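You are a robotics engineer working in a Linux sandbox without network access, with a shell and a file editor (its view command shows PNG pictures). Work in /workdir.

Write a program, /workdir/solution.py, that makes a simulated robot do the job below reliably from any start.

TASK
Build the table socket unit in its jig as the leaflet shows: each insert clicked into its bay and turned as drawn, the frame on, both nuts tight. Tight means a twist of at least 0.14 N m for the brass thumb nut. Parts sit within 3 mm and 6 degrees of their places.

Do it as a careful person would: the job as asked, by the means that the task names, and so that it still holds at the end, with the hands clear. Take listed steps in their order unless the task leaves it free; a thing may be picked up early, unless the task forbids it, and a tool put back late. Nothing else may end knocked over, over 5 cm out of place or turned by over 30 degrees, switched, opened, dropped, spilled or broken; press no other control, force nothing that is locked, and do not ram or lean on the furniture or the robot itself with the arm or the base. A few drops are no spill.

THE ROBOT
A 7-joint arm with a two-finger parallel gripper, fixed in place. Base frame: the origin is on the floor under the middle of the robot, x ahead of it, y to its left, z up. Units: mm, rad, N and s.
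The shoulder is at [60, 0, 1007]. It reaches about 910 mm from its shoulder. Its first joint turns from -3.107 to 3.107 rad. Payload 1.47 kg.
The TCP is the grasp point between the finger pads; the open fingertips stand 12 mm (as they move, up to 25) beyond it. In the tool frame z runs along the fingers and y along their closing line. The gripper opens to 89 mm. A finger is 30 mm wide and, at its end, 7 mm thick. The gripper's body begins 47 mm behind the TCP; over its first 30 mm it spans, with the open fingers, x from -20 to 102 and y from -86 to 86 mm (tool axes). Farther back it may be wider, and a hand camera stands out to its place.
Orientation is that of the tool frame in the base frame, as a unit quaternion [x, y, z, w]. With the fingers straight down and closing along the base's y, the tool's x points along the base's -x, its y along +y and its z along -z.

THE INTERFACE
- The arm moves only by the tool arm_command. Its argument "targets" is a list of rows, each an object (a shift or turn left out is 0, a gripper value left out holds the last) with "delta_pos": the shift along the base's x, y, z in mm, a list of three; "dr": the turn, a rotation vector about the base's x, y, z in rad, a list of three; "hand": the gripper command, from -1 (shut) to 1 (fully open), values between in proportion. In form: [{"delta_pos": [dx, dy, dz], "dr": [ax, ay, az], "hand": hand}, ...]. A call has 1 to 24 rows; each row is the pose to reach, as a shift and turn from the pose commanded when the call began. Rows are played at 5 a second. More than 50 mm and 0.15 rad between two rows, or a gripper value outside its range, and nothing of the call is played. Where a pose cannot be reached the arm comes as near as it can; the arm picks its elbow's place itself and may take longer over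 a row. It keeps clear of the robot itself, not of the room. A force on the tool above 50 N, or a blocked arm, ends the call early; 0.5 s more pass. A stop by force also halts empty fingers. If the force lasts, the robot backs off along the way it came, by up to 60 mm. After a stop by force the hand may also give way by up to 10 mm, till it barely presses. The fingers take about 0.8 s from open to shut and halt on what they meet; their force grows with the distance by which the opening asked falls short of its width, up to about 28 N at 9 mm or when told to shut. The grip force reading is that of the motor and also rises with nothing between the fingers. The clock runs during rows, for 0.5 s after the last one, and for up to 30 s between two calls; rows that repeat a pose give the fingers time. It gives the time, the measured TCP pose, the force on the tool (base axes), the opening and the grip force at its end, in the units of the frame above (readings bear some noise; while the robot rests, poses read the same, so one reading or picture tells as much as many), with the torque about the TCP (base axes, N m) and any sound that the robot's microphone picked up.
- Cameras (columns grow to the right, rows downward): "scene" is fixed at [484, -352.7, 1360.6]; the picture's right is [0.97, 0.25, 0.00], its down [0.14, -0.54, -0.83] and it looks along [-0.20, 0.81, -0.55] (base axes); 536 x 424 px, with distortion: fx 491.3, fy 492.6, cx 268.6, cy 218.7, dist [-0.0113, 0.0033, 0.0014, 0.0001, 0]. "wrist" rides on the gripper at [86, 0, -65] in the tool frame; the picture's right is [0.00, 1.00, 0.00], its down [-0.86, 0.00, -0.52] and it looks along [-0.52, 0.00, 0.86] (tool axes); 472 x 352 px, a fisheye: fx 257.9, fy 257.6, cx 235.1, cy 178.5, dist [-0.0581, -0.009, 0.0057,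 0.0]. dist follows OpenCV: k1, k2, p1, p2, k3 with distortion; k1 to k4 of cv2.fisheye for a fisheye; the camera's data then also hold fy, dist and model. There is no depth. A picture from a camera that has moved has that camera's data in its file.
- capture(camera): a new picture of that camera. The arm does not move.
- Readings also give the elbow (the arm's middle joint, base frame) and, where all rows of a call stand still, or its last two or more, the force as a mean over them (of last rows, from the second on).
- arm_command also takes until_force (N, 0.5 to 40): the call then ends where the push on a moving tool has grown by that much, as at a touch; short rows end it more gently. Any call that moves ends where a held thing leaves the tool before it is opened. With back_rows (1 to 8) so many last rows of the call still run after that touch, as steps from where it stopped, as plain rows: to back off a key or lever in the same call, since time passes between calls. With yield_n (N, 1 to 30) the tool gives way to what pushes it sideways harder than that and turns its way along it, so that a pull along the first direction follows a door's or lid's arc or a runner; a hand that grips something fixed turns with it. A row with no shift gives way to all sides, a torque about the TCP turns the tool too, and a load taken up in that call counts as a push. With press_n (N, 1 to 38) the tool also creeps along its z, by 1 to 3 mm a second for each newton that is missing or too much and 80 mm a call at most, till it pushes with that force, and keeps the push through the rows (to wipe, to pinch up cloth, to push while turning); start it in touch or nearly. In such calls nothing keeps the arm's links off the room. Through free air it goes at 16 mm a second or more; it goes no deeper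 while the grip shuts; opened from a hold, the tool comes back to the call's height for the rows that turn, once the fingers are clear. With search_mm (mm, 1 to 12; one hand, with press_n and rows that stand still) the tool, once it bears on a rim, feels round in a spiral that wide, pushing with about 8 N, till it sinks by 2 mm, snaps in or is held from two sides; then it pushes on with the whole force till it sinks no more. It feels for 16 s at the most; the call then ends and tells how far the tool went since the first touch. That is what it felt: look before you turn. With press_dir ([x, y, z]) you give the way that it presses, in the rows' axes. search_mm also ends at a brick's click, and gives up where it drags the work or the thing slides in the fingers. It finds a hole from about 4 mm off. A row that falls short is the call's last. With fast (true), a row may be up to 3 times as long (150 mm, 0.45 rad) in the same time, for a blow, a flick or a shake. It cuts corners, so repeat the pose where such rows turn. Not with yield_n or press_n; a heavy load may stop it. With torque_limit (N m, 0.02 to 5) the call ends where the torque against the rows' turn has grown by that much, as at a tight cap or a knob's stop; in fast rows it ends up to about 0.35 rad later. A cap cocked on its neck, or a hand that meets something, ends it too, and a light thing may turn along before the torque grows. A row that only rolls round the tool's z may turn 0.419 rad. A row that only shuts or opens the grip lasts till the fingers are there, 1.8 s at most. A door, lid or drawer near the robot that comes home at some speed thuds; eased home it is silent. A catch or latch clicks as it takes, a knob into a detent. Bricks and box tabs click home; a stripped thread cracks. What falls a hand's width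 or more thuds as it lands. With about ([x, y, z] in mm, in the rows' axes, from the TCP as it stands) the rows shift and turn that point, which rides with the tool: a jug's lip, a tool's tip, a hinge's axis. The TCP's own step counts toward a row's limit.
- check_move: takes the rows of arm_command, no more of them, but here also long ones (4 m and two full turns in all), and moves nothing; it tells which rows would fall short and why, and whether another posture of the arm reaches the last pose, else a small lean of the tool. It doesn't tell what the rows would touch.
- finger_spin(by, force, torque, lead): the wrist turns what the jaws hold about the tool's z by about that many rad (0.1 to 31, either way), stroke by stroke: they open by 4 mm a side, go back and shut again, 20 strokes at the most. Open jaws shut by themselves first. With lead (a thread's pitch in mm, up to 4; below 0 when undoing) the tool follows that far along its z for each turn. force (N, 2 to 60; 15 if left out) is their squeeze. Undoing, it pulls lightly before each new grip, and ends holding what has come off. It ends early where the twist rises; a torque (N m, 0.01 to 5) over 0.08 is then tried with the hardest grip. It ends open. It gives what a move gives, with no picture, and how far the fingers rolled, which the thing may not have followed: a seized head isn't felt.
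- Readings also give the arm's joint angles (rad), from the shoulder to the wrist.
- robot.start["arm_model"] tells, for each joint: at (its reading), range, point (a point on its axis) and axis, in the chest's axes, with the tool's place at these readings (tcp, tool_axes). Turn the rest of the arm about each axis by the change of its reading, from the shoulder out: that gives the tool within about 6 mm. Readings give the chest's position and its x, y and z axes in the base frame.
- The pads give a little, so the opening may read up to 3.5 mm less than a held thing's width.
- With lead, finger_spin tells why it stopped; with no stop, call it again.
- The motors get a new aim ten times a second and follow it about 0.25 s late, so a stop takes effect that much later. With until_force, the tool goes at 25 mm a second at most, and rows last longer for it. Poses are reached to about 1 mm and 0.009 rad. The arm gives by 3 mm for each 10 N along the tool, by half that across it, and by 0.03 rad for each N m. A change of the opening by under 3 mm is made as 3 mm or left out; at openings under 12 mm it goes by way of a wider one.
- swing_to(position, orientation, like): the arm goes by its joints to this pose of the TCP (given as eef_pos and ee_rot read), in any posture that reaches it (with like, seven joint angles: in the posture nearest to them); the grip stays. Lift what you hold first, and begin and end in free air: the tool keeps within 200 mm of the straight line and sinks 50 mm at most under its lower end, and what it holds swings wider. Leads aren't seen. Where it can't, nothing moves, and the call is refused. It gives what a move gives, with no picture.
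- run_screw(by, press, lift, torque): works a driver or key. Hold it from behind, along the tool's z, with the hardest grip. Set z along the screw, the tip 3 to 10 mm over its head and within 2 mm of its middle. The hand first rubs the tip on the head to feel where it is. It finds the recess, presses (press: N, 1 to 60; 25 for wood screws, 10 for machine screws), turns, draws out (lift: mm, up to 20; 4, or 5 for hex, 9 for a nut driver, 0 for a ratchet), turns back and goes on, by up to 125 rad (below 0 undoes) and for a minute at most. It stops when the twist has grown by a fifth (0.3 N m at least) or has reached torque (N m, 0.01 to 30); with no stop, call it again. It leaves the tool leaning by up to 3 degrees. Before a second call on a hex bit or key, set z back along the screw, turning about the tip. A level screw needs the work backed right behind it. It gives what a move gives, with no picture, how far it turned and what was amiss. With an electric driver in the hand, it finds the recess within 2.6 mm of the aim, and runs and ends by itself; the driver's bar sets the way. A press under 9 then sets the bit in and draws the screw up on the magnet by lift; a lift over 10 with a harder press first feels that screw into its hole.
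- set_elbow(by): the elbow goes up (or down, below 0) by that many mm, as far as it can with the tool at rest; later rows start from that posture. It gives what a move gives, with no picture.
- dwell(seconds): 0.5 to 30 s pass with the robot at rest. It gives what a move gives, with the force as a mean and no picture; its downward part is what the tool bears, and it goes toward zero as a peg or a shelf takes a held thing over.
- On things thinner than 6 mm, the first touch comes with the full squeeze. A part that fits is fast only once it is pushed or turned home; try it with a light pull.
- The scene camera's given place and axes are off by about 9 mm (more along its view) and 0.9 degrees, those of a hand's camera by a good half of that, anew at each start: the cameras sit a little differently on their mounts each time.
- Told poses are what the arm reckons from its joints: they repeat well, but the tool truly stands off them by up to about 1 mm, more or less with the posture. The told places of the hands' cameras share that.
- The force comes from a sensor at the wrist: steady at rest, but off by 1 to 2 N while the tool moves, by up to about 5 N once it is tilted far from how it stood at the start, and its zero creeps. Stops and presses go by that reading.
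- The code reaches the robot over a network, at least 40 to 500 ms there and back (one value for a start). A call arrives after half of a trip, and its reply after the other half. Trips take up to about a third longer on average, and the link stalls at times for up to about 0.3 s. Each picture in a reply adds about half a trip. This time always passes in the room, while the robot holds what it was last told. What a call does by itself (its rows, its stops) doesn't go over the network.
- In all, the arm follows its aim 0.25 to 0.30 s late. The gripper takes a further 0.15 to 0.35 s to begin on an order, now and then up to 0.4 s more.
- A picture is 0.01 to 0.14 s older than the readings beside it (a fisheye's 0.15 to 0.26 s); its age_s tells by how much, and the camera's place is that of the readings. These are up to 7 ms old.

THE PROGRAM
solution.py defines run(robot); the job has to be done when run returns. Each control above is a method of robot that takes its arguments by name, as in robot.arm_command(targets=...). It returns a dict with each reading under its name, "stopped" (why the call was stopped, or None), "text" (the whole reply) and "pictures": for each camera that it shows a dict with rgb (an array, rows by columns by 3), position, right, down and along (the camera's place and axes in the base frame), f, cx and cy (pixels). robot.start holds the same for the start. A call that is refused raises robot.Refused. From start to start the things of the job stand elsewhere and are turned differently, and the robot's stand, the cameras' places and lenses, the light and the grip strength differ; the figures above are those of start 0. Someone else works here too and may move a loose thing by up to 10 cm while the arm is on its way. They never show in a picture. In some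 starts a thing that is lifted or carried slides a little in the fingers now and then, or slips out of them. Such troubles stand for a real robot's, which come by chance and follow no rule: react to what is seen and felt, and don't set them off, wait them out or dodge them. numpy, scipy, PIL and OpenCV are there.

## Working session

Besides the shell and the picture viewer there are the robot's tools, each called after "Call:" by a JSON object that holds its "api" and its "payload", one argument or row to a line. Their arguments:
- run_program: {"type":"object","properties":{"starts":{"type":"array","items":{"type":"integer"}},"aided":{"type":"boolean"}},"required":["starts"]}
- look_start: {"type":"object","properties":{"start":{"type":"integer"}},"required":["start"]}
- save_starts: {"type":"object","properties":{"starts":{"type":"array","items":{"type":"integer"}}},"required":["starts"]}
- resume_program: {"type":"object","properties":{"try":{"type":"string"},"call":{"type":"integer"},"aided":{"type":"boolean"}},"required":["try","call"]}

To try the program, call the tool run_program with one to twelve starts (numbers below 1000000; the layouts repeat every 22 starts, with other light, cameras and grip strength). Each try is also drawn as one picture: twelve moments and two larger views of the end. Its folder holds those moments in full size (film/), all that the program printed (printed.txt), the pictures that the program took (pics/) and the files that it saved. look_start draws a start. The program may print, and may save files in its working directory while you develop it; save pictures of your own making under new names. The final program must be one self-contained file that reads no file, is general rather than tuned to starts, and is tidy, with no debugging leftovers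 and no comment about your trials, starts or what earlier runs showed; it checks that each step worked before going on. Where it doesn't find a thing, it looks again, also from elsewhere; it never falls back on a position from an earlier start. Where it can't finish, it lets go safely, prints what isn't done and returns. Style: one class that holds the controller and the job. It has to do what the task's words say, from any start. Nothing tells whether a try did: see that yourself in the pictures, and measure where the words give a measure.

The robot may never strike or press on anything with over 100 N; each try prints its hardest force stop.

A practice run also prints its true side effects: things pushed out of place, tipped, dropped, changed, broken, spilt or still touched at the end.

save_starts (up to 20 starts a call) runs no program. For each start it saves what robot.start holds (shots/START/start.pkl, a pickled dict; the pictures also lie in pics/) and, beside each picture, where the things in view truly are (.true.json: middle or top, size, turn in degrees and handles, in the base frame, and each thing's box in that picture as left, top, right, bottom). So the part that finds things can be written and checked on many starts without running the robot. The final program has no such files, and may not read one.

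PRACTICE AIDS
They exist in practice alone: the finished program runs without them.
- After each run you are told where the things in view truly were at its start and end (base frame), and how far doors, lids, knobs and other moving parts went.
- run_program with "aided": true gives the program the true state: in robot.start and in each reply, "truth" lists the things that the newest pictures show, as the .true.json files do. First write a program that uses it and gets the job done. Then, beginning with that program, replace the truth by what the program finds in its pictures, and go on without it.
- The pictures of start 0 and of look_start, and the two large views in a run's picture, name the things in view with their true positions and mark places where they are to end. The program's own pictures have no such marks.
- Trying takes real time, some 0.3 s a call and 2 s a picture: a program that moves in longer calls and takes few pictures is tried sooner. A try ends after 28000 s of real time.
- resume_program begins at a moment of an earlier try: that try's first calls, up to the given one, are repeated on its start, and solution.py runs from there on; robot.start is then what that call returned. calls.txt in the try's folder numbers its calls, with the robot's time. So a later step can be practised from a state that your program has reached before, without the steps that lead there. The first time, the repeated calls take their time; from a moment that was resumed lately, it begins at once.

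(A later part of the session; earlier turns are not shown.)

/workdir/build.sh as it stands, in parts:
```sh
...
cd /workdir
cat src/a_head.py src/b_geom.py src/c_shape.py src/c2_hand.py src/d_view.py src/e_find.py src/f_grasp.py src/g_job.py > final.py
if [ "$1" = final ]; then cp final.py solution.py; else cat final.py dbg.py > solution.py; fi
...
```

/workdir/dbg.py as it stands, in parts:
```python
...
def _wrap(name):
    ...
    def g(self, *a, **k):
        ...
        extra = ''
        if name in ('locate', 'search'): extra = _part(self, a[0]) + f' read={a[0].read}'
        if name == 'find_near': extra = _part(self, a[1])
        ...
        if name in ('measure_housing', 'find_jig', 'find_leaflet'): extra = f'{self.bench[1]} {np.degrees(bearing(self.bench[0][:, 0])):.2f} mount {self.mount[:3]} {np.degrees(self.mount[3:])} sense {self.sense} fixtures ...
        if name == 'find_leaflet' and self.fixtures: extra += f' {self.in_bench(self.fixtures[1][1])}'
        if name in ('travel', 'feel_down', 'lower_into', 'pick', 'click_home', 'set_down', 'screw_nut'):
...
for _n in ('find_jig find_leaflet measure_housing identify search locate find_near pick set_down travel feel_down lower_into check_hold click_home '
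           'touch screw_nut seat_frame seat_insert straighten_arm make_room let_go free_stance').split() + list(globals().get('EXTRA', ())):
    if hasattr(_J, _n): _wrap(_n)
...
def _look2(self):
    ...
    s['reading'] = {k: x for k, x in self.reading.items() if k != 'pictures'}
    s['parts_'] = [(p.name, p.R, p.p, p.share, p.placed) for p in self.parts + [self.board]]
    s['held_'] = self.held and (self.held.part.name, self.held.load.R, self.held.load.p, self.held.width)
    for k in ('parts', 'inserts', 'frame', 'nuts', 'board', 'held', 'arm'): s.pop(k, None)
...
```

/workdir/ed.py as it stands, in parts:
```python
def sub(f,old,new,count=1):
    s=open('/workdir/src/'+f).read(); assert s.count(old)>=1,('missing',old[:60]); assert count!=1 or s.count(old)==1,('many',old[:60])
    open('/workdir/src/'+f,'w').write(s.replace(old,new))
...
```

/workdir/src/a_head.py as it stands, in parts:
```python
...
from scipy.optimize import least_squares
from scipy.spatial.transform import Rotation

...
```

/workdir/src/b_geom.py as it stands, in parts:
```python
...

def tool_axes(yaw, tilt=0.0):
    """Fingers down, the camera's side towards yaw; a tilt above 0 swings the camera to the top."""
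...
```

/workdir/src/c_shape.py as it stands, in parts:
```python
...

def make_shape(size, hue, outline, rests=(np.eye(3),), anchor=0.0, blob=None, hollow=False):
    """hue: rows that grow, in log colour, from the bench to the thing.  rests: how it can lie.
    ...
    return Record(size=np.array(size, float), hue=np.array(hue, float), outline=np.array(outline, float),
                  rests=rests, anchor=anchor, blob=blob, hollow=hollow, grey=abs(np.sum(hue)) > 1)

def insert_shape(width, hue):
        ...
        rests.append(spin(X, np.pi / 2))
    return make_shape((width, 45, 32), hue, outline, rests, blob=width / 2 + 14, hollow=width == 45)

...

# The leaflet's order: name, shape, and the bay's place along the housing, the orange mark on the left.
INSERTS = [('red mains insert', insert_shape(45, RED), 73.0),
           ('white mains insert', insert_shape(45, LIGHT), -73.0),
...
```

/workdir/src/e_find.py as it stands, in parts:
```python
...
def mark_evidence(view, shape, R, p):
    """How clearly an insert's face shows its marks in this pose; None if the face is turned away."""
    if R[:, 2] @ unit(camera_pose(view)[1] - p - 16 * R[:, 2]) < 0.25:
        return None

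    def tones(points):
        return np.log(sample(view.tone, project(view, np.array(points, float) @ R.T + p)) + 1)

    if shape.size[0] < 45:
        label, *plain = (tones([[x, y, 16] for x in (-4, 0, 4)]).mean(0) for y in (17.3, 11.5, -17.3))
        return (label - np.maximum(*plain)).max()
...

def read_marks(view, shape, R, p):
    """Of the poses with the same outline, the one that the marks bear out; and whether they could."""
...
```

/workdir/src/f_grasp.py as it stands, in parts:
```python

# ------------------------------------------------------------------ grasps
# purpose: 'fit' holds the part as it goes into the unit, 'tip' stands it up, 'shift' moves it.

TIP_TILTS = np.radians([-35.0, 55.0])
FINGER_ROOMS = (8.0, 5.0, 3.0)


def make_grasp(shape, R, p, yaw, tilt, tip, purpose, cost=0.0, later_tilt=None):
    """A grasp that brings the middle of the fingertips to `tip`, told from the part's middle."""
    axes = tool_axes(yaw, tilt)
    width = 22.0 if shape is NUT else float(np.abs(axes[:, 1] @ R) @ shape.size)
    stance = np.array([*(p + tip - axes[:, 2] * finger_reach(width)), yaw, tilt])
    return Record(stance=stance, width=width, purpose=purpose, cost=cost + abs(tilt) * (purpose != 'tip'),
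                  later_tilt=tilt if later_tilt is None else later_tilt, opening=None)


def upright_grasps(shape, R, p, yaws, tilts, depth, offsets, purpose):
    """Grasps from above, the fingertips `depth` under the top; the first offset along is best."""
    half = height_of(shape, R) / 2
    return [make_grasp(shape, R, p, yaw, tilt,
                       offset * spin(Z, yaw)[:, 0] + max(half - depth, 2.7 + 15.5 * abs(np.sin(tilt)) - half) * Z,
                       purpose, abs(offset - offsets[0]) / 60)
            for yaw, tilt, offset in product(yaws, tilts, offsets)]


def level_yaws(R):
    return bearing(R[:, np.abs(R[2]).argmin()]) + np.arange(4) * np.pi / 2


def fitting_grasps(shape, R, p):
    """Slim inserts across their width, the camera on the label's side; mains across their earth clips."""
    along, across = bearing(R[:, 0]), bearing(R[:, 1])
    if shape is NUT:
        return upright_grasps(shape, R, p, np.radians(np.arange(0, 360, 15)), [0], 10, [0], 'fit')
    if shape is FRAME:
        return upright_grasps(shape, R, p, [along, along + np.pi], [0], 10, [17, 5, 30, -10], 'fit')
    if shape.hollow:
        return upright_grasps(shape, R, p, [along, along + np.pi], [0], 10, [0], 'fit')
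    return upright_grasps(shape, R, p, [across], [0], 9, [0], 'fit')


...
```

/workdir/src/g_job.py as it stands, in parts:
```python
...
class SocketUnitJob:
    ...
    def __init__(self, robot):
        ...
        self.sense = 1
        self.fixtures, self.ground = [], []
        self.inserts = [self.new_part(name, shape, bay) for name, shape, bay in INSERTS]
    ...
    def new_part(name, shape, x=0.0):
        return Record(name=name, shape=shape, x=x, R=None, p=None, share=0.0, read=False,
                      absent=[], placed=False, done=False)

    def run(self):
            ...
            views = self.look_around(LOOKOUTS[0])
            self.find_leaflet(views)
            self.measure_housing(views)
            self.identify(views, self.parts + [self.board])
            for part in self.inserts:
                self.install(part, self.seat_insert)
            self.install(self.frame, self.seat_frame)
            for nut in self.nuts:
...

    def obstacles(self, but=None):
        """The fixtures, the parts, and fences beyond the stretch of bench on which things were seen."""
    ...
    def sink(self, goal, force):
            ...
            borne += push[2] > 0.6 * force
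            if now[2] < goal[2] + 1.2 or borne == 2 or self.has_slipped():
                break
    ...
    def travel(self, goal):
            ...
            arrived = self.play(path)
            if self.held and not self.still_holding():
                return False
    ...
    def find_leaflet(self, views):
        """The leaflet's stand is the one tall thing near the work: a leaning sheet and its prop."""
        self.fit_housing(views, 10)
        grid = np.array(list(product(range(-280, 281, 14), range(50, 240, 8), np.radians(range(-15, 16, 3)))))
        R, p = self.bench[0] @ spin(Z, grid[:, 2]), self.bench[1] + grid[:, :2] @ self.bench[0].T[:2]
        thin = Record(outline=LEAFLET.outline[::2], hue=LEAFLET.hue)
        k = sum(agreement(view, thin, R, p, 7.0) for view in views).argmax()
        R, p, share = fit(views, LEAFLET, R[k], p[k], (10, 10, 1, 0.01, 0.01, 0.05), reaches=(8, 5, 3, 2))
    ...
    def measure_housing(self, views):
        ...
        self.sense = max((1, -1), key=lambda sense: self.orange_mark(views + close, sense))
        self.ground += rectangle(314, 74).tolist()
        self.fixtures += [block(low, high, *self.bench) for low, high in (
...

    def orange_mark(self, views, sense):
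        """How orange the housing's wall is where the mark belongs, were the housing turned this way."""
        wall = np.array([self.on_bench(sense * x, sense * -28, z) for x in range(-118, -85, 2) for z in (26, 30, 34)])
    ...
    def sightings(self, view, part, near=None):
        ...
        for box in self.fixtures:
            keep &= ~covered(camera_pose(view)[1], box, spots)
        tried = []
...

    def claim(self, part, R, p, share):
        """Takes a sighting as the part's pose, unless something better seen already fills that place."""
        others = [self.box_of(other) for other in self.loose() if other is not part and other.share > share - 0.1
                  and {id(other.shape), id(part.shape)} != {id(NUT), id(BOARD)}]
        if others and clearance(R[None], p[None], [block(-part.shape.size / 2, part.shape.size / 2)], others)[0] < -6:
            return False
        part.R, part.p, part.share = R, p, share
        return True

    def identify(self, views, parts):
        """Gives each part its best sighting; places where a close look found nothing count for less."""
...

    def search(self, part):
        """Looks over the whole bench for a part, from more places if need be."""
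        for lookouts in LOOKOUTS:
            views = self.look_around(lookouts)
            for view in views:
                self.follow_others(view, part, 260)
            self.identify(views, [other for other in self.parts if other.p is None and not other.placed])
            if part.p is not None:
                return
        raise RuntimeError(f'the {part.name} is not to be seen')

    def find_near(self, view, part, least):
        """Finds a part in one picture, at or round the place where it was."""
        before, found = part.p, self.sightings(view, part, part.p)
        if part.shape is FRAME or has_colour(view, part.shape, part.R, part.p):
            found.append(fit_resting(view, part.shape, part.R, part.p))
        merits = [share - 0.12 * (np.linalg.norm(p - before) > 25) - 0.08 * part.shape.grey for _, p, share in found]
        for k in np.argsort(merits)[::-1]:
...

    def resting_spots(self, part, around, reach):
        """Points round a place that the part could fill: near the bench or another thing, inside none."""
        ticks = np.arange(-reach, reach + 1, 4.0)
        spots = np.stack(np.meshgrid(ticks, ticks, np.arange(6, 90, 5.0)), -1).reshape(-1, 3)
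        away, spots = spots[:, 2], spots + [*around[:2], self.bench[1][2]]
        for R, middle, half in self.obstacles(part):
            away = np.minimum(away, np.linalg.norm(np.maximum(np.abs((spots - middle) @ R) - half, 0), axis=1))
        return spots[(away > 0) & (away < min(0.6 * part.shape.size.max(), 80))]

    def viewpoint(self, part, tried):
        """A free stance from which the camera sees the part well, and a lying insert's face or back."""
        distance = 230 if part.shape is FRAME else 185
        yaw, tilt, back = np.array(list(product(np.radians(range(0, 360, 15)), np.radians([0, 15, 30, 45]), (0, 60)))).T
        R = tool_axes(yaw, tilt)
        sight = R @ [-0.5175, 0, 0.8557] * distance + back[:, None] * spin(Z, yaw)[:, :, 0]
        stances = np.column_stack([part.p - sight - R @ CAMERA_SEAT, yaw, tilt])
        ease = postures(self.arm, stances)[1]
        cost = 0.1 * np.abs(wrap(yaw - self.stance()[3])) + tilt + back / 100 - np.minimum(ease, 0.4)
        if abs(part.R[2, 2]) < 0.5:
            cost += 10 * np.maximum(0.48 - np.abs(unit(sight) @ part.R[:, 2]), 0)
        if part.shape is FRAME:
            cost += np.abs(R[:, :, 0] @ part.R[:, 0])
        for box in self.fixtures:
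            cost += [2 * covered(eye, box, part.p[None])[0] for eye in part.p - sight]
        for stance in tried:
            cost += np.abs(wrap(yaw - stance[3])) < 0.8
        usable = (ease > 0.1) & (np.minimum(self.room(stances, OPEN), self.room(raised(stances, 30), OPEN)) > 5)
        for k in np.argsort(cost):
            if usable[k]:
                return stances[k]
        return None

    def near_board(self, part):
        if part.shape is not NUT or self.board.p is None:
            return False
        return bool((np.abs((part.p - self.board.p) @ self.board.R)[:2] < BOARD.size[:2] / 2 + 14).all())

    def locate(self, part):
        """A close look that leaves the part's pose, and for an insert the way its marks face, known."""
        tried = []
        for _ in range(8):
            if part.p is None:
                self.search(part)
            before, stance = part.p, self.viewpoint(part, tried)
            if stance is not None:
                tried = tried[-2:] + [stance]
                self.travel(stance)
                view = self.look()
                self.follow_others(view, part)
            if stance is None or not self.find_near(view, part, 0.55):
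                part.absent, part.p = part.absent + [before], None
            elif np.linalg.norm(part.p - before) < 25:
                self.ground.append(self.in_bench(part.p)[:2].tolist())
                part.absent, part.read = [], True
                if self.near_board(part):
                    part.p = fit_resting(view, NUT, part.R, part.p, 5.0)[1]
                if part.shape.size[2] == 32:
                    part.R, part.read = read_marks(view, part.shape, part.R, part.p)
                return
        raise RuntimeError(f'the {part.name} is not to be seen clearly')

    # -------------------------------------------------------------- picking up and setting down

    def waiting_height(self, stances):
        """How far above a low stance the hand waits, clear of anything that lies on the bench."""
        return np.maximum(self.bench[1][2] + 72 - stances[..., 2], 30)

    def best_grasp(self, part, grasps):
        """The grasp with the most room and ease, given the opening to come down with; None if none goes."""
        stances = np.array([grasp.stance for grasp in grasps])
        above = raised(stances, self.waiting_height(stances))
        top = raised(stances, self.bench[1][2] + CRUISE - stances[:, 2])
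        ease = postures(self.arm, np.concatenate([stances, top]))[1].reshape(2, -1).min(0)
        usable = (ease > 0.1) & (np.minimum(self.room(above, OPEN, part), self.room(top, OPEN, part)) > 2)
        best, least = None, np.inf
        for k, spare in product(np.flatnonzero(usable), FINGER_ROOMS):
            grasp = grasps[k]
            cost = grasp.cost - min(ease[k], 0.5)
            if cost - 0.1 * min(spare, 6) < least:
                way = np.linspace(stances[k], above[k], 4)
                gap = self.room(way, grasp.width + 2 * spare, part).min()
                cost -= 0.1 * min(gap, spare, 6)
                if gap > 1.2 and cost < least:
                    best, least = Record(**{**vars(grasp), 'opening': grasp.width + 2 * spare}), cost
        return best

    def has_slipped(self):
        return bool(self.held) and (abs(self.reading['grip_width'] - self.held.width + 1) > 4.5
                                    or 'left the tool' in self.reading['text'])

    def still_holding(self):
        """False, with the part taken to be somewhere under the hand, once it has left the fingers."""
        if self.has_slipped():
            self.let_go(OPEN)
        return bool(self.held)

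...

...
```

View /workdir/tmp/v.png

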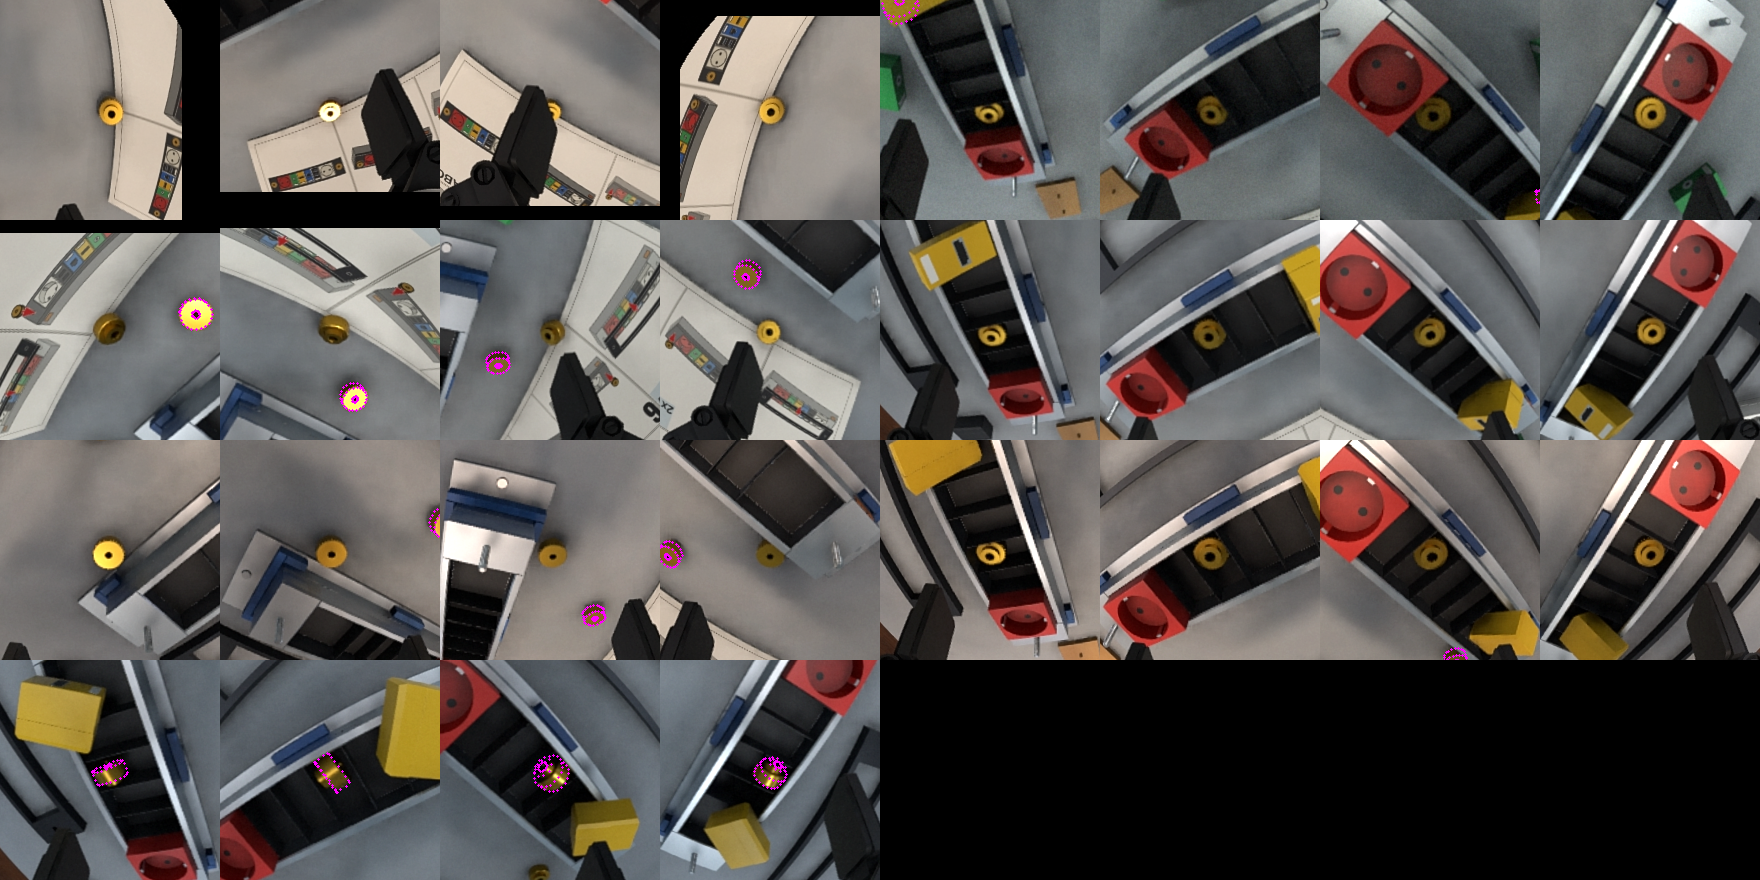

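```bash
cd /workdir && cat > tmp/e5.py <<'E'
import sys; sys.path.insert(0,'/workdir')
from ed import *
F='e_find.py'; G='g_job.py'; H='f_grasp.py'
sub('a_head.py',"from scipy.spatial.transform","from scipy.spatial import KDTree\nfrom scipy.spatial.transform")
sub('b_geom.py',"def tool_axes(",'''def aligned(R, direction):
    """R turned the shortest way till its nearest axis lies along the direction."""
    along = direction @ R
    k = np.abs(along).argmax()
    return turned(unit(np.cross(R[:, k] * np.sign(along[k]), direction)) * np.arccos(min(abs(along[k]), 1))) @ R


def is_level(R):
    return np.abs(R[2]).max() > np.cos(0.06)


def tool_axes(''')
sub('c_shape.py',"blob=None, hollow=False):","blob=None, hollow=False, marked=False):")
sub('c_shape.py',"hollow=hollow, grey","hollow=hollow, marked=marked, grey")
sub('c_shape.py',"hollow=width == 45)","hollow=width == 45, marked=True)")
func(F,'sift','''
def sift(views, shape, spots, guesses):
    """The pose, however it leans, that suits several pictures best, and its share of edges.

    Random poses are set on those spots that have the thing's colour; the better ones climb on.
    """
    rng, allowed = np.random.default_rng(len(spots)), KDTree(spots)
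    thin = Record(outline=shape.outline[::1 + len(shape.outline) // 50], hue=shape.hue)
    skin = (thin.outline[:, 0] + 3 * thin.outline[:, 4])[::2]

    def merit(R, p, slack):
        astray = allowed.query(p + shape.anchor * R[:, :, 0])[0] > 4.5
        return np.mean([agreement(view, thin, R, p, slack) + may_be(view, shape, skin @ flipped(R) + p[:, None]).mean(1) / 2
                        for view in views], 0) - astray

    votes = sum(may_be(view, shape, spots).astype(int) for view in views)
    odds = 4.0 ** votes * (votes > 1) + 1e-9
    count = 40000 if shape.grey else 12000
    faces = np.array([np.eye(3), spin(X, np.pi / 2), spin(Y, np.pi / 2), spin(X, np.pi)])[:1 if shape.anchor else 4]
    lean = rng.normal(size=(count, 3)) * [1, 1, 0] * rng.uniform(0, 0.6, (count, 1))
    R = turned(lean) @ spin(Z, rng.uniform(0, 2 * np.pi, count)) @ rng.choice(faces, count)
    p = rng.choice(spots, count, p=odds / odds.sum()) - shape.anchor * R[:, :, 0]
    for k, guess in enumerate(guesses):
        R[k], p[k] = guess[:2]
    score = merit(R, p, 4.0)
    levers = np.hypot(np.roll(shape.size, 1), np.roll(shape.size, 2)) / 2
    for keep, step in ((300, 4), (200, 4), (120, 3), (80, 3), (50, 2), (30, 2), (20, 1.5), (12, 1), (6, 1)):
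        best = np.argsort(-score)[:keep]
        jolts = rng.normal(size=(keep, 24, 6)) * step * np.linspace(0, 1, 24)[:, None] ** 0.5
        R = R[best, None] @ turned((jolts[..., 3:] / levers).reshape(-1, 3)).reshape(keep, -1, 3, 3)
        p = p[best, None] + jolts[..., :3]
        score = merit(R.reshape(-1, 3, 3), p.reshape(-1, 3), step + 0.5).reshape(keep, -1)
        R, p, score = (a[np.arange(keep), score.argmax(1)] for a in (R, p, score))
    R, p = np.concatenate([R, R @ faces[-1]]), np.concatenate([p, p + 2 * NUT_HEAD * (shape is NUT) * R[:, :, 2]])
    fits = [fit(views, shape, Rk, pk, (3, 3, 3, *(3 / levers)), Rk, (3, 2, 2)) for Rk, pk in zip(R, p)]
    return max(fits, key=lambda found: merit(found[0][None], found[1][None], 1.0)[0] + found[2])
''')
func(F,'read_marks','''
def read_marks(views, shape, R, p):
    """Of the poses with the same outline, the one that the marks bear out; and whether they could."""
    turns = [spin(Z, a) for a in np.arange(0, 2 * np.pi, np.pi / 2 if shape.hollow else np.pi)]
    poses = [R @ over @ turn for over in (np.eye(3), spin(X, np.pi)) for turn in turns]
    evidence = [[mark_evidence(view, shape, pose, p) for view in views
                 if pose[:, 2] @ unit(camera_pose(view)[1] - p - 16 * pose[:, 2]) > 0.25] for pose in poses]
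    return poses[np.argmax([np.median(seen or 0.15) for seen in evidence])], any(evidence)
''')
sub(F,'''in this pose; None if the face is turned away."""
    if R[:, 2] @ unit(camera_pose(view)[1] - p - 16 * R[:, 2]) < 0.25:
        return None

''','''in this pose."""
''')
sub(F,"    if shape.size[0] < 45:\n        label","    if not shape.hollow:\n        label")

open('/workdir/src/f_grasp.py','w').write('''

# ------------------------------------------------------------------ grasps
# purpose: 'fit' holds the part as it goes into the unit, 'tip' stands it up, 'shift' moves it.

TIP_TILTS = np.radians([-35.0, 55.0])
SHIFT_TILTS = np.radians([0, 12, -12, 22, -22, 32, -32, 42])
FINGER_ROOMS = (8.0, 5.0, 3.0)


def lowest_tip(tilt):
    """How high the middle of the fingertips has to stay for their lower corner to clear the ground."""
    return 2.7 + 15.5 * np.abs(np.sin(tilt))


def make_grasp(shape, R, p, yaw, tilt, tip, purpose, cost=0.0, later_tilt=None):
    """A grasp that brings the middle of the fingertips to `tip`, told from the part's middle."""
    axes = tool_axes(yaw, tilt)
    closing = np.abs(axes[:, 1] @ R)
    if shape is NUT:
        closing = np.array([np.hypot(*closing[:2]), 0, closing[2]])
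    width = float(closing @ shape.size)
    stance = np.array([*(p + tip - axes[:, 2] * finger_reach(width)), yaw, tilt])
    cost += abs(tilt) * (purpose != 'tip') + 4 * np.arccos(min(closing.max(), 1))
    return Record(stance=stance, width=width, purpose=purpose, cost=cost, later_tilt=later_tilt, opening=None)


def upright_grasps(shape, R, p, yaws, tilts, depths, offsets, purpose):
    """Grasps from above, the fingertips so deep under the top; the first depth and offset are best."""
    half = height_of(shape, R) / 2
    return [make_grasp(shape, R, p, yaw, tilt, offset * spin(Z, yaw)[:, 0] + max(half - depth, lowest_tip(tilt) - half) * Z,
                       purpose, abs(offset - offsets[0]) / 60 + abs(depth - depths[0]) / 12)
            for yaw, tilt, depth, offset in product(yaws, tilts, depths, offsets)]


def nut_grasps(R, p, yaws, tilt, purpose, later_tilt=None):
    """Low grasps, moved along so that the pads, however they slant, cover the nut's head."""
    head, grasps = NUT_HEAD * R[:, 2], []
    for yaw, offset, lift in product(yaws, range(-14, 15, 2), (0, 4) if purpose == 'shift' else (0,)):
        tip = head * [1, 1, 0] + offset * spin(Z, yaw)[:, 0] + (lowest_tip(tilt) + lift - height_of(NUT, R) / 2) * Z
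        aside, _, beyond = (head + 2 * Z - tip) @ tool_axes(yaw, tilt)
        cover = min(-beyond, 15 - abs(aside), 5)
        if cover > 1.5:
            grasps.append(make_grasp(NUT, R, p, yaw, tilt, tip, purpose, abs(aside) / 40 - 0.3 * cover
                                     + (later_tilt or 0), later_tilt))
    return grasps


def level_yaws(R):
    return bearing(R[:, np.abs(R[2]).argmin()]) + np.arange(4) * np.pi / 2


def fitting_grasps(shape, R, p):
    """Slim inserts across their width, the camera on the label's side; mains across their earth clips."""
    along, across = bearing(R[:, 0]), bearing(R[:, 1])
    if shape is NUT:
        return upright_grasps(shape, R, p, np.radians(np.arange(0, 360, 15)), [0], [10], [0], 'fit')
    if shape is FRAME:
        return upright_grasps(shape, R, p, [along, along + np.pi], [0], [10], [17, 5, 30, -10], 'fit')
    if shape.hollow:
        return upright_grasps(shape, R, p, [along, along + np.pi], [0], [10], [0], 'fit')
    return upright_grasps(shape, R, p, [across], [0], [9], [0], 'fit')


def tipping_grasps(shape, R, p):
    """Slanted grasps that turn a part by a right angle: its top up, or from below to the side."""
    rising = 2 if abs(R[2, 2]) < 0.5 else 0
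    side, grasps = unit(R[:, rising] * [1, 1, 0]), []
    for (tilt, later), yaw in ((TIP_TILTS, bearing(side)), (TIP_TILTS[::-1], bearing(-side))):
        if shape is NUT:
            grasps += nut_grasps(R, p, [yaw] if rising else np.radians(np.arange(0, 360, 20)), tilt, 'tip', later)
        else:
            up = max(-3.0, lowest_tip(tilt) + 0.5 - height_of(shape, R) / 2)
            out = max(-3.0, lowest_tip(later) + 0.5 - shape.size[rising] / 2)
            grasps.append(make_grasp(shape, R, p, yaw, tilt, up * Z + out * side, 'tip', 0, later))
    return grasps


def shifting_grasps(shape, R, p):
    """Any grasps that will do to move a part, however it lies."""
    if shape is NUT:
        yaws = np.radians(np.arange(0, 360, 20)) if abs(R[2, 2]) > 0.95 else level_yaws(R)
        return [grasp for tilt in SHIFT_TILTS for grasp in nut_grasps(R, p, yaws, tilt, 'shift')]
    if shape is not FRAME:
        return upright_grasps(shape, R, p, level_yaws(R), SHIFT_TILTS, [20, 15, 10, 7, 4.5], [0, 8, -8, 15, -15], 'shift')
    grasps = []
    for way, slant, offset in product((R[:, 0], -R[:, 0]), SHIFT_TILTS[:3], range(-105, 106, 15)):
        yaw, pitch = bearing(way), np.arcsin(way[2])
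        down = tool_axes(yaw, pitch)[:, 2]
        tip = offset * way + (np.abs(down @ R) @ shape.size / 2 - lowest_tip(slant)) * down
        grasps.append(make_grasp(shape, R, p, yaw, pitch + slant, tip, 'shift', abs(offset) / 60))
    return grasps


def working_grasps(shape, R, p):
    return fitting_grasps(shape, R, p) if R[2, 2] > 0.8 else tipping_grasps(shape, R, p)
''')

sub(G,"read=False,\n                      absent","read=False,\n                      doubtful=False, absent")
sub(G,"""            self.find_leaflet(views)
            self.measure_housing(views)
""","""            self.fit_housing(views, 10)
            self.map_fixtures(views)
            self.measure_housing(views)
            self.map_fixtures(views)
""")
func(G,'find_leaflet','''
    def map_fixtures(self, views):
        """The jig with the housing, and the one tall thing near it: the leaning leaflet and its prop."""
        self.fixtures = [block(low, high, *self.bench) for low, high in JIG]
        grid = np.array(list(product(range(-280, 281, 14), range(50, 240, 8), np.radians(range(-15, 16, 3)))))
        R, p = self.bench[0] @ spin(Z, grid[:, 2]), self.bench[1] + grid[:, :2] @ self.bench[0].T[:2]
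        thin = Record(outline=LEAFLET.outline[::2], hue=LEAFLET.hue)
        k = sum(agreement(view, thin, R, p, 7.0) for view in views).argmax()
        R, p, share = fit(views, LEAFLET, R[k], p[k], (10, 10, 1, 0.01, 0.01, 0.05), reaches=(8, 5, 3, 2))
        if share > 0.3:
            self.fixtures += [block((-216, -3, -4), (216, 60, 305), R @ spin(X, -np.arcsin(LEAN[1])), p),
                              block((-216, 55, 0), (216, 200, 90), R, p), block((-216, 100, 0), (216, 190, 180), R, p)]
''')
s=open('/workdir/src/'+G).read()
a=s.index("        self.ground += rectangle(314, 74)"); b=s.index("\n    def orange_mark")
s=s[:a]+s[b:]
open('/workdir/src/'+G,'w').write(s)
sub(G,"self.fixtures, self.ground = [], []","self.fixtures, self.ground = [], rectangle(314, 74).tolist()")
sub('c_shape.py',"\n# The leaflet's order","""JIG = [((-158, -38, 0), (158, 38, 5.5)), ((-125.5, -28.5, 0), (125.5, 28.5, RIM)),
       ((-20, -35, 0), (20, 35, 20)), ((-135, -35, 0), (-107, 35, 25)), ((107, -35, 0), (135, 35, 25)),
       ((-116, -3, 0), (-110, 3, STUD_TOP)), ((110, -3, 0), (116, 3, STUD_TOP))]

# The leaflet's order""")
func(G,'obstacles','''
    def boxes_of(self, part):
        """Closer than one box: the frame without its window, the board with its pegs."""
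        if part is self.frame:
            return [block(np.multiply(low, [side, side, 1]), (126 * side, 29 * side, 6), part.R, part.p)
                    for side in (1, -1) for low in ((-126, 23, -6), (96, -29, -6))]
        pegs = [block((-28, -4, 0), (28, 4, 11), part.R, part.p)] if part is self.board else []
        return [self.box_of(part)] + pegs

    def obstacles(self, but=None):
        """The fixtures, the parts, and fences beyond the stretch of bench on which things were seen."""
        boxes = self.fixtures + [box for part in self.parts + [self.board]
                                 if part.p is not None and part is not but for box in self.boxes_of(part)]
        for side in (1, -1):
            end = max([300.0] + [side * x for x, _ in self.ground])
            boxes += [block((side * (end + 65), -400, 0), (side * 2000, 600, 45), *self.bench),
                      block((side * (end + 140), -100, 0), (side * 2000, 600, 265), *self.bench)]
        return boxes

    def gap_round(self, shape, R, p, boxes):
        return clearance(R[None], p[None], [block(-shape.size / 2, shape.size / 2)], boxes)[0]
''')
func(G,'claim','''
    def claim(self, part, R, p, share):
        """Takes a sighting as the part's pose, unless something better seen already fills that place."""
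        others = [box for other in self.loose() if other is not part and other.share > share - 0.1
                  and {id(other.shape), id(part.shape)} != {id(NUT), id(BOARD)} for box in self.boxes_of(other)]
        if others and self.gap_round(part.shape, R, p, others) < -5:
            return False
        part.R, part.p, part.share = R, p, share
        return True
''')
func(G,'search','''
    def search(self, part):
        """Looks over the whole bench for a part, from more places if need be, and at last into the unit."""
        for lookouts in LOOKOUTS:
            views = self.look_around(lookouts)
            for view in views:
                self.follow_others(view, part, 260)
            self.identify(views, [other for other in self.parts if other.p is None and not other.placed])
            if part.p is not None or self.pick_out(views, part, self.bench[1], (460, 280), []):
                return
        for x in (-80, 80):
            part.R, part.p, part.doubtful = np.eye(3), self.on_bench(x, 0, RIM), True
            if self.study(part, self.looks_at(part, 4)):
                return
        part.p = None
        raise RuntimeError(f'the {part.name} is not to be seen')
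''')
func(G,'resting_spots','''
    def resting_spots(self, part, around, reach):
        """Points round a place that the part could fill: near the bench or another thing, inside none."""
        ticks = [np.arange(-far, far + 1, 4.0) for far in reach] + [np.arange(6, 90, 5.0)]
        spots = np.stack(np.meshgrid(*ticks), -1).reshape(-1, 3)
        away, spots = spots[:, 2], spots @ self.bench[0].T + [*around[:2], self.bench[1][2]]
        for R, middle, half in self.obstacles(part)[:-4]:
            away = np.minimum(away, np.linalg.norm(np.maximum(np.abs((spots - middle) @ R) - half, 0), axis=1))
        for at in part.absent:
            away[np.linalg.norm(spots - at, axis=1) < 20] = 0
        return spots[(away > 1) & (away < min(0.6 * part.shape.size.max(), 80))]

    def pick_out(self, views, part, around, reach, guesses):
        """Finds a part that may lie askew or on other things, from several pictures."""
        if len(views) < 2:
            return False
        R, p, share = sift(views, part.shape, self.resting_spots(part, around, reach), guesses)
        if share < 0.52:
            return False
        if part.shape is NUT:
            R = R @ spin(Z, bearing(R[2]))
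        resting = self.bench[1][2] + height_of(part.shape, aligned(R, Z)) / 2
        if is_level(R) or abs(p[2] - resting) < 1.5 and np.abs(R[2]).max() > 0.99:
            R, p[2] = aligned(R, Z), resting if p[2] < resting + 2.5 else p[2]
        part.R, part.p, part.share = R, p, share
        return True

    def study(self, part, views):
        flat = [seen for view in views[:1] for seen in self.sightings(view, part, part.p)]
        return self.pick_out(views, part, part.p, [125 + part.shape.anchor] * 2, flat + [(part.R, part.p)])
''')
func(G,'viewpoint','''
    def viewpoint(self, part, tried):
        """A free stance from which the camera sees the part well, and a lying insert's face or back."""
        distance = 185 if part.shape is not FRAME else 290 if part.doubtful else 230
        yaw, tilt, back = np.array(list(product(np.radians(range(0, 360, 15)), np.radians([0, 15, 30, 45]), (0, 60)))).T
        R = tool_axes(yaw, tilt)
        sight = R @ [-0.5175, 0, 0.8557] * distance + back[:, None] * spin(Z, yaw)[:, :, 0]
        stances = np.column_stack([part.p - sight - R @ CAMERA_SEAT, yaw, tilt])
        ease = postures(self.arm, stances)[1]
        cost = 0.1 * np.abs(wrap(yaw - self.stance()[3])) + tilt + back / 100 - np.minimum(ease, 0.4)
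        if abs(part.R[2, 2]) < 0.5 and not tried:
            cost += 10 * np.maximum(0.48 - np.abs(unit(sight) @ part.R[:, 2]), 0)
        if part.shape is FRAME and not tried:
            cost += np.abs(R[:, :, 0] @ part.R[:, 0])
        for box in self.fixtures:
            cost += [2 * hides(eye, box, part.p[None])[0] for eye in part.p - sight]
        for stance in tried:
            cost += 2 * np.maximum(1 - np.abs(wrap(yaw - stance[3])) / 1.6, 0)
        usable = (ease > 0.1) & (np.minimum(self.room(stances, OPEN), self.room(raised(stances, 30), OPEN)) > 5)
        return next((stances[k] for k in np.argsort(cost) if usable[k]), None)

    def looks_at(self, part, count):
        """Close pictures of a part's place, each from another side."""
        tried, views = [], []
        for _ in range(count):
            tried.append(self.viewpoint(part, tried))
            if tried[-1] is None:
                break
            self.travel(tried[-1])
            views.append(self.look())
        for view in views[:1]:
            self.follow_others(view, part)
        return views
''')
func(G,'near_board','')
func(G,'locate','''
    def locate(self, part):
        """Leaves the part's pose, and for an insert the way its marks face, known.

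        One close look does for a part that lies plainly on the bench; in doubt it takes four.
        """
        for _ in range(12):
            if part.p is None:
                self.search(part)
            before, views = part.p, self.looks_at(part, 4 if part.doubtful else 1)
            if not part.doubtful:
                seen = bool(views) and self.find_near(views[0], part, 0.55)
                if seen and np.linalg.norm(part.p - before) > 25:
                    continue
                part.doubtful = (not seen or part.share < 0.62 or part.shape is NUT and part.R[2, 2] < 0.9
                                 or self.gap_round(part.shape, part.R, part.p, self.obstacles(part)) < 0.5)
                if part.doubtful:
                    continue
            elif not self.study(part, views):
                part.absent, part.p = part.absent + [before], None
                continue
            self.ground.append(self.in_bench(part.p)[:2].tolist())
            part.absent, part.doubtful, part.read = [], False, True
            if part.shape.marked:
                part.R, part.read = read_marks(views, part.shape, part.R, part.p)
            return
        raise RuntimeError(f'the {part.name} is not to be seen clearly')
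''')
func('d_view.py','covered','''
def hides(eye, box, points):
    """Which of the points the box hides from the eye, or holds."""
    R, middle, half = box
    eye = (eye - middle) @ R
    ray = (points - middle) @ R - eye + 1e-9
    ends = (np.array([-1, 1])[:, None, None] * half - eye) / ray
    enters, leaves = ends.min(0).max(-1), ends.max(0).min(-1)
    return (enters < np.minimum(leaves, 1)) & (leaves > 0)
''')
sub(G,"~covered(camera_pose(view)[1], box, spots)","~hides(camera_pose(view)[1], box, spots)")
func(G,'best_grasp','''
    def best_grasp(self, part, grasps):
        """The grasp with the most room and ease, given the opening to come down with; None if none goes."""
        if not grasps:
            return None
        stances = np.array([grasp.stance for grasp in grasps])
        above = raised(stances, self.waiting_height(stances))
        top = raised(stances, np.maximum(self.bench[1][2] + CRUISE - stances[:, 2], 30))
        ease = postures(self.arm, np.concatenate([stances, top]))[1].reshape(2, -1).min(0)
        usable = (ease > 0.1) & (np.minimum(self.room(above, OPEN, part), self.room(top, OPEN, part)) > 2)
        costs = np.array([grasp.cost for grasp in grasps]) - np.minimum(ease, 0.5)
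        best, least = None, np.inf
        for k, spare in product([k for k in np.argsort(costs) if usable[k]], FINGER_ROOMS):
            opening = grasps[k].width + 2 * spare
            if costs[k] - 0.1 * min(spare, 6) < least and opening < OPEN:
                gap = self.room(np.linspace(stances[k], above[k], 4), opening, part).min()
                cost = costs[k] - 0.1 * min(gap, spare, 6)
                if gap > 1.2 and cost < least:
                    best, least = Record(**{**vars(grasps[k]), 'opening': opening}), cost
        return best
''')
func(G,'has_slipped','''
    def has_slipped(self):
        return bool(self.held) and (abs(self.reading['grip_width'] - self.held.width) > 4
                                    or 'left the tool' in self.reading['text'])
''')
func(G,'still_holding','''
    def still_holding(self):
        """False, with the part taken to be somewhere under the hand, once it has left the fingers."""
        if self.has_slipped():
            self.held.part.doubtful = True
            self.let_go(OPEN)
            self.rise(max(self.bench[1][2] + 170 - self.stance()[2], 0))
        return bool(self.held)
''')
func(G,'pick','''
    def pick(self, part, grasp):
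        """Takes the part, after a last look from just above it; False if it was not there or not caught."""
        part.doubtful = True
        self.travel(raised(grasp.stance, self.waiting_height(grasp.stance)))
        view = self.look()
        self.follow_others(view, part)
        R, p, share = fit_resting(view, part.shape, part.R, part.p)
        turn = 0.0 if part.shape is NUT and abs(R[2, 2]) > 0.9 else turn_of(R @ part.R.T)[2]
        stance = np.array([*(p + spin(Z, turn) @ (grasp.stance[:3] - part.p)), grasp.stance[3] + turn, grasp.stance[4]])
        if share < 0.4 or np.linalg.norm(p - part.p) > 6 or self.room(stance[None], grasp.opening, part)[0] < 0:
            return False
        part.R, part.p = spin(Z, turn) @ part.R, p
        if grasp.purpose == 'fit' and part.shape.marked:
            _, same_way, same_face = np.diag(read_marks([view], part.shape, part.R, p)[0].T @ part.R)
            if min(same_face, abs(same_way) if part.shape.hollow else same_way) < 0.9:
                return False
        self.grip(grasp.opening)
        if self.feel_down(raised(stance, 6.0)) and self.feel_down(stance):
            self.grip(0)
            width, (R, p) = self.reading['grip_width'], self.tool()
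            if (part.shape.size.min() - 2 if grasp.purpose == 'shift' else grasp.width - 4.5) < width < grasp.width + 3:
                load = Record(shape=part.shape, R=aligned(pose_of(stance)[0].T @ part.R, Y), p=(part.p - p) @ R * [1, 0, 1])
                self.held, part.p, part.doubtful = Record(part=part, load=load, width=width), None, False
                return True
            self.grip(grasp.opening)
        self.rise(45)
        self.grip(OPEN)
        return False
''')
sub(G,"""        stances = np.column_stack([middle - R @ load.p, yaw, np.full(len(yaw), tilt)])
""","""        stances = np.column_stack([middle - R @ load.p, yaw, np.full(len(yaw), tilt)])
        stances[:, 2] = np.maximum(stances[:, 2], level + lowest_tip(tilt) + finger_reach(self.held.width) * np.cos(tilt))
""")
sub(G,"""    def set_down(self, tilt):
        tried = []
""",'''    def set_down(self, tilt=None):
        """Lays the held part on free bench: with this tilt of the tool, or else one that levels it."""
        part, tried = self.held.part, []
        if tilt is None:
            tilts = np.linspace(*TIP_TILTS, 181)
            tilt = tilts[np.abs((tool_axes(0.0, tilts) @ self.held.load.R)[:, 2]).max(1).argmax()]
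''')
sub(G,"""                if self.stance()[2] < stance[2] + 10:
""","""                if self.stance()[2] < stance[2] + 15:
                    part.doubtful = part.shape is NUT and abs(tilt) > 0.5
""")
sub(G,"the {self.held.part.name} cannot be set down","the {part.name} cannot be set down")
sub(G,"self.set_down(stance_of(self.held.load.R.T, np.zeros(3))[4])","self.set_down()",2)
func(G,'fetch','''
    def fetch(self, part):
        """Ends with the part in the fingers as it is to be fitted; on the way it is moved or stood up."""
        for _ in range(20):
            self.locate(part)
            if self.fell_home(part):
                return
            ready = part.read and is_level(part.R)
            grasp = ready and self.best_grasp(part, working_grasps(part.shape, part.R, part.p))
            grasp = grasp or self.best_grasp(part, shifting_grasps(part.shape, part.R, part.p))
            if not grasp:
                self.make_room(part)
            elif self.pick(part, grasp):
                if grasp.purpose == 'fit':
                    return
                self.set_down(grasp.later_tilt)
        raise RuntimeError(f'the {part.name} cannot be picked up')
''')
sub(G,"if part in self.inserts and not part.shape.hollow:","if part.shape.marked and not part.shape.hollow:")
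sub(G,"if part not in self.inserts and not self.check_hold():","if not part.shape.marked and not self.check_hold():")
sub(G,"    def check_hold(self):",'''    def fell_home(self, part):
        """Whether an insert or the frame that slipped has dropped into its place, turned as drawn."""
        (x, y, z), (way, _, face) = self.in_bench(part.p), np.diag(self.bench[0].T @ part.R)
        way = self.sense * way if part.shape.marked and not part.shape.hollow else abs(way)
        proud = z + part.shape.size[2] / 2 - SEATED_TOP
        return (part.shape is not NUT and part.read and min(way, face) > 0.99
                and np.hypot(x - self.sense * part.x, y) < 3 and abs(proud) < (12 if part.shape.marked else 2.5))

    def check_hold(self):''')
func(G,'seat_insert','''
    def seat_insert(self, part):
        if self.held:
            lowest = (RIM if part.shape.hollow else SEATED_TOP) + 1.5
            fingertips = RIM + 16 - (finger_reach(self.held.width) - self.held.load.p[2])
            if not self.feel_in(part, RIM, min(fingertips - lowest, 15.0), 6.3, 7.0):
                return False
            self.let_go(self.held.width + 8)
            self.rise(20)
        self.mark_placed(part, SEATED_TOP - 32)
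        self.click_home(part)
        self.rise(30)
        self.grip(OPEN)
        return True
''')
sub(G,'''    def click_home(self, part, yaw):
        """Pushes on the insert's face with the fingertips till it clicks."""
        self.grip(31 if part.shape.hollow else 0)
        seated, clicked = self.over_unit(self.sense * part.x, SEATED_TOP, yaw), False
''','''    def click_home(self, part):
        """Pushes on the insert's face with the fingertips till it clicks."""
        self.grip(31 if part.shape.hollow else 0)
        now = self.stance()
        turn = wrap(2 * (self.stance_at(0, 0, 0, 0 if part.shape.hollow else 90)[3] - now[3])) / 2
        seated, clicked = self.over_unit(self.sense * part.x, SEATED_TOP, now[3] + turn), False
        if self.miss(seated) > 40:
            self.travel(raised(seated, 25.0))
''')
func(G,'seat_frame','''
    def seat_frame(self, part):
        if self.held:
            depth = STUD_TOP - RIM + 1
            if not self.feel_in(part, STUD_TOP, depth, depth - 8, 5.0):
                return False
            self.let_go(self.held.width + 12)
            self.rise(45)
        self.mark_placed(part, RIM)
        self.grip(0)
        yaw = self.stance_at(0, 0, 0)[3]
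        for x in (-97, 97):
            self.travel(self.over_unit(x, SEATED_TOP + 30, yaw))
            if self.touch(x, SEATED_TOP, yaw, 10.0) > 2.0:
                part.placed, part.doubtful = False, True
            self.rise(30)
        self.grip(OPEN)
        return part.placed
''')
sub(G,"                nut.placed = False\n","                nut.placed, nut.doubtful = False, True\n")
E
python tmp/e5.py && ./build.sh && python - <<'E'
import re
s=open('/workdir/dbg.py').read()
s=s.replace("if name in ('locate', 'search'): extra","if name in ('locate', 'search', 'study'): extra").replace("find_leaflet","map_fixtures").replace("self.fixtures[1][1]","self.fixtures[-2][1]").replace("let_go free_stance'","let_go free_stance study'")
s=s.replace("p.share, p.placed)","p.share, p.placed)").replace("s['held_'] =","s['doubt_'] = [(p.name, p.doubtful, p.absent) for p in self.parts]\n    s['held_'] =")
open('/workdir/dbg.py','w').write(s)
s=open('/workdir/t_sift.py').read()
s=s.replace("R,p,sh=sift(V,part.shape,job.resting_spots(part,s[2],120+part.shape.anchor))","""part.doubtful=True; ok=job.study(part,V); R,p,sh=part.R,part.p,part.share*ok; t1=time.time()
    if ok and part.shape.marked: part.R,part.read=read_marks(V,part.shape,R,p); R=part.R
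    g=ok and (is_level(R) and job.best_grasp(part,working_grasps(part.shape,R,p)) or job.best_grasp(part,shifting_grasps(part.shape,R,p)))
    G=g and f'{g.purpose} tilt {np.degrees(g.stance[4]):.0f} w{g.width:.0f} o{g.opening:.0f} c{g.cost:.1f} {time.time()-t1:.0f}s'""").replace("'BAD' if e>4 else ''","'BAD' if e>4 else '',G")
open('/workdir/t_sift.py','w').write(s)
E
./build.sh; (python t_sift.py nut,red,white,black 4 > tmp/a.txt 2>&1 &  python t_sift.py blue,green,yellow,frame 4 > tmp/b.txt 2>&1; wait); cat tmp/a.txt tmp/b.txt
```

```text
1593 final.py
1593 final.py
0 start10 left t [-96.  50.   7.] 0 off 28 | err 0.8 tilt 0 share 0.84  7s  shift tilt 0 w22 o38 c-1.4 2s
2 start10 right  [  8. 169.  11.] 150 off 136 | err 136.7 tilt 0 share 0.00  6s BAD False
3 start10 white  [-122.   72.   22.] 21 off 26 | err 0.7 tilt 21 share 0.93  14s  shift tilt -12 w45 o61 c0.5 0s
4 start10 black  [ 110. -105.   11.] 90 off 90 | err 0.6 tilt 90 share 0.91  13s  shift tilt 0 w32 o48 c0.1 0s
8 start12 left t [-155.   70.    6.] 180 off 65 | err 2.3 tilt 180 share 0.87  6s  tip tilt 55 w22 o38 c-0.8 0s
10 start12 right  [38.  2. 25.] 180 off 43 | err 43.0 tilt 0 share 0.00  4s BAD False
11 start12 white  [-72.  59.  18.] 7 off 47 | err 1.6 tilt 7 share 0.77  14s  shift tilt 0 w46 o62 c0.1 0s
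12 start12 black  [ 287. -104.   15.] 180 off 196 | err 322.5 tilt 137 share 0.53  12s BAD shift tilt 0 w46 o62 c1.4 1s
16 _start4 left t [-94. 108.  11.] 133 off 83 | err 2.4 tilt 135 share 0.71  5s  None
18 _start4 right  [11. -7. 25.] 180 off 40 | err 155.1 tilt 134 share 0.82  5s BAD None
/workdir/t_sift.py:14: RuntimeWarning: invalid value encountered in arccos
  e=np.linalg.norm(p-c); tilt=np.degrees(np.arccos(R[2,2]))
19 _start4 white  [-106.   64.   15.] 0 off 21 | err 1.7 tilt nan share 0.84  12s  fit tilt 0 w45 o61 c0.0 0s
20 _start4 black  [198. -29.  10.] 90 off 86 | err 1.9 tilt 90 share 0.94  12s  shift tilt 0 w45 o51 c0.0 0s
24 _start5 left t [-99.  51.   6.] 0 off 27 | err 1.1 tilt 0 share 0.83  7s  shift tilt 12 w22 o32 c-1.1 2s
26 _start5 right  [13. -8. 25.] 180 off 41 | err 41.1 tilt 0 share 0.00  7s BAD False
27 _start5 white  [-160.   73.   15.] 0 off 50 | err 1.1 tilt 0 share 0.88  16s  shift tilt 12 w45 o61 c0.2 0s
28 _start5 black  [ 116. -155.   10.] 90 off 140 | err 140.0 tilt 0 share 0.00  14s BAD False
32 _start9 left t [-121.   74.    7.] 180 off 51 | err 0.6 tilt 180 share 0.82  7s  shift tilt 0 w22 o38 c-1.0 1s
34 _start9 right  [-11. -11.  30.] 90 off 48 | err 48.5 tilt 0 share 0.00  5s BAD False
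35 _start9 white  [-100.   63.   24.] 27 off 24 | err 0.6 tilt 26 share 0.81  11s  shift tilt 0 w45 o51 c0.3 0s
36 _start9 black  [190. -18.  11.] 90 off 77 | err 0.4 tilt 90 share 0.93  13s  shift tilt -22 w45 o61 c0.4 0s
1 start10 yellow [-79. -55.  22.] 90 off 30 | err 0.5 tilt 90 share 0.72  6s  shift tilt 0 w32 o48 c0.1 0s
5 start10 blue n [ 5. -7. 50.] 28 off 25 | err 1.4 tilt 28 share 0.68  6s  shift tilt 0 w23 o39 c0.1 0s
6 start10 green  [ 75. -65.  16.] 0 off 64 | err 0.2 tilt 0 share 0.73  6s  fit tilt 0 w22 o32 c0.0 0s
7 start10 face f [-77.  31.  33.] 30 off 14 | err 0.6 tilt 29 share 0.75  15s  shift tilt 2 w56 o72 c3.8 0s
9 start12 yellow [-73.  -5.  40.] 90 off 32 | err 2.2 tilt 89 share 0.72  5s  shift tilt 0 w33 o39 c0.1 0s
13 start12 blue n [-27.   1.  45.] 90 off 43 | err 1.3 tilt 90 share 0.74  6s  shift tilt 0 w32 o48 c0.4 0s
14 start12 green  [ 104. -117.   10.] 90 off 111 | err 1.9 tilt 90 share 0.91  5s  tip tilt -35 w45 o55 c0.0 0s
15 start12 face f [-48.  69.  36.] 14 off 35 | err 1.8 tilt 14 share 0.81  18s  shift tilt -1 w58 o74 c0.7 0s
17 _start4 yellow [-65.  -4.  43.] 36 off 38 | err 1.7 tilt 36 share 0.64  6s  shift tilt 0 w22 o38 c0.0 0s
21 _start4 blue n [-46.   4.  47.] 89 off 60 | err 1.5 tilt 85 share 0.70  5s  shift tilt 0 w36 o52 c0.6 0s
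22 _start4 green  [  33. -114.   17.] 90 off 64 | err 2.2 tilt 89 share 0.75  6s  shift tilt 0 w32 o48 c0.0 0s
23 _start4 face f [-66.  18.  52.] 33 off 20 | err 2.1 tilt 32 share 0.75  14s  shift tilt -3 w57 o73 c3.0 0s
25 _start5 yellow [-72. -10.  41.] 90 off 28 | err 0.9 tilt 89 share 0.68  5s  shift tilt 0 w33 o49 c0.3 0s
29 _start5 blue n [15. 93. 10.] 90 off 76 | err 1.0 tilt 90 share 0.91  5s  shift tilt -12 w32 o48 c0.2 0s
30 _start5 green  [  18. -105.   17.] 82 off 51 | err 0.8 tilt 82 share 0.83  5s  shift tilt 0 w36 o52 c0.6 0s
31 _start5 face f [-77.  29.  42.] 33 off 15 | err 1.1 tilt 33 share 0.75  19s  shift tilt 0 w55 o71 c4.1 0s
33 _start9 yellow [-64. -17.  49.] 96 off 32 | err 1.0 tilt 94 share 0.78  7s  shift tilt 0 w34 o50 c0.3 0s
37 _start9 blue n [ 5.  2. 51.] 109 off 17 | err 1.1 tilt 111 share 0.67  6s  shift tilt 0 w45 o61 c0.0 0s
38 _start9 green  [  13. -177.   11.] 90 off 123 | err 0.8 tilt 90 share 0.89  6s  tip tilt -35 w45 o61 c0.0 0s
39 _start9 face f [-76.  18.  56.] 23 off 23 | err 0.7 tilt 23 share 0.78  17s  shift tilt -1 w58 o74 c2.6 0s
```

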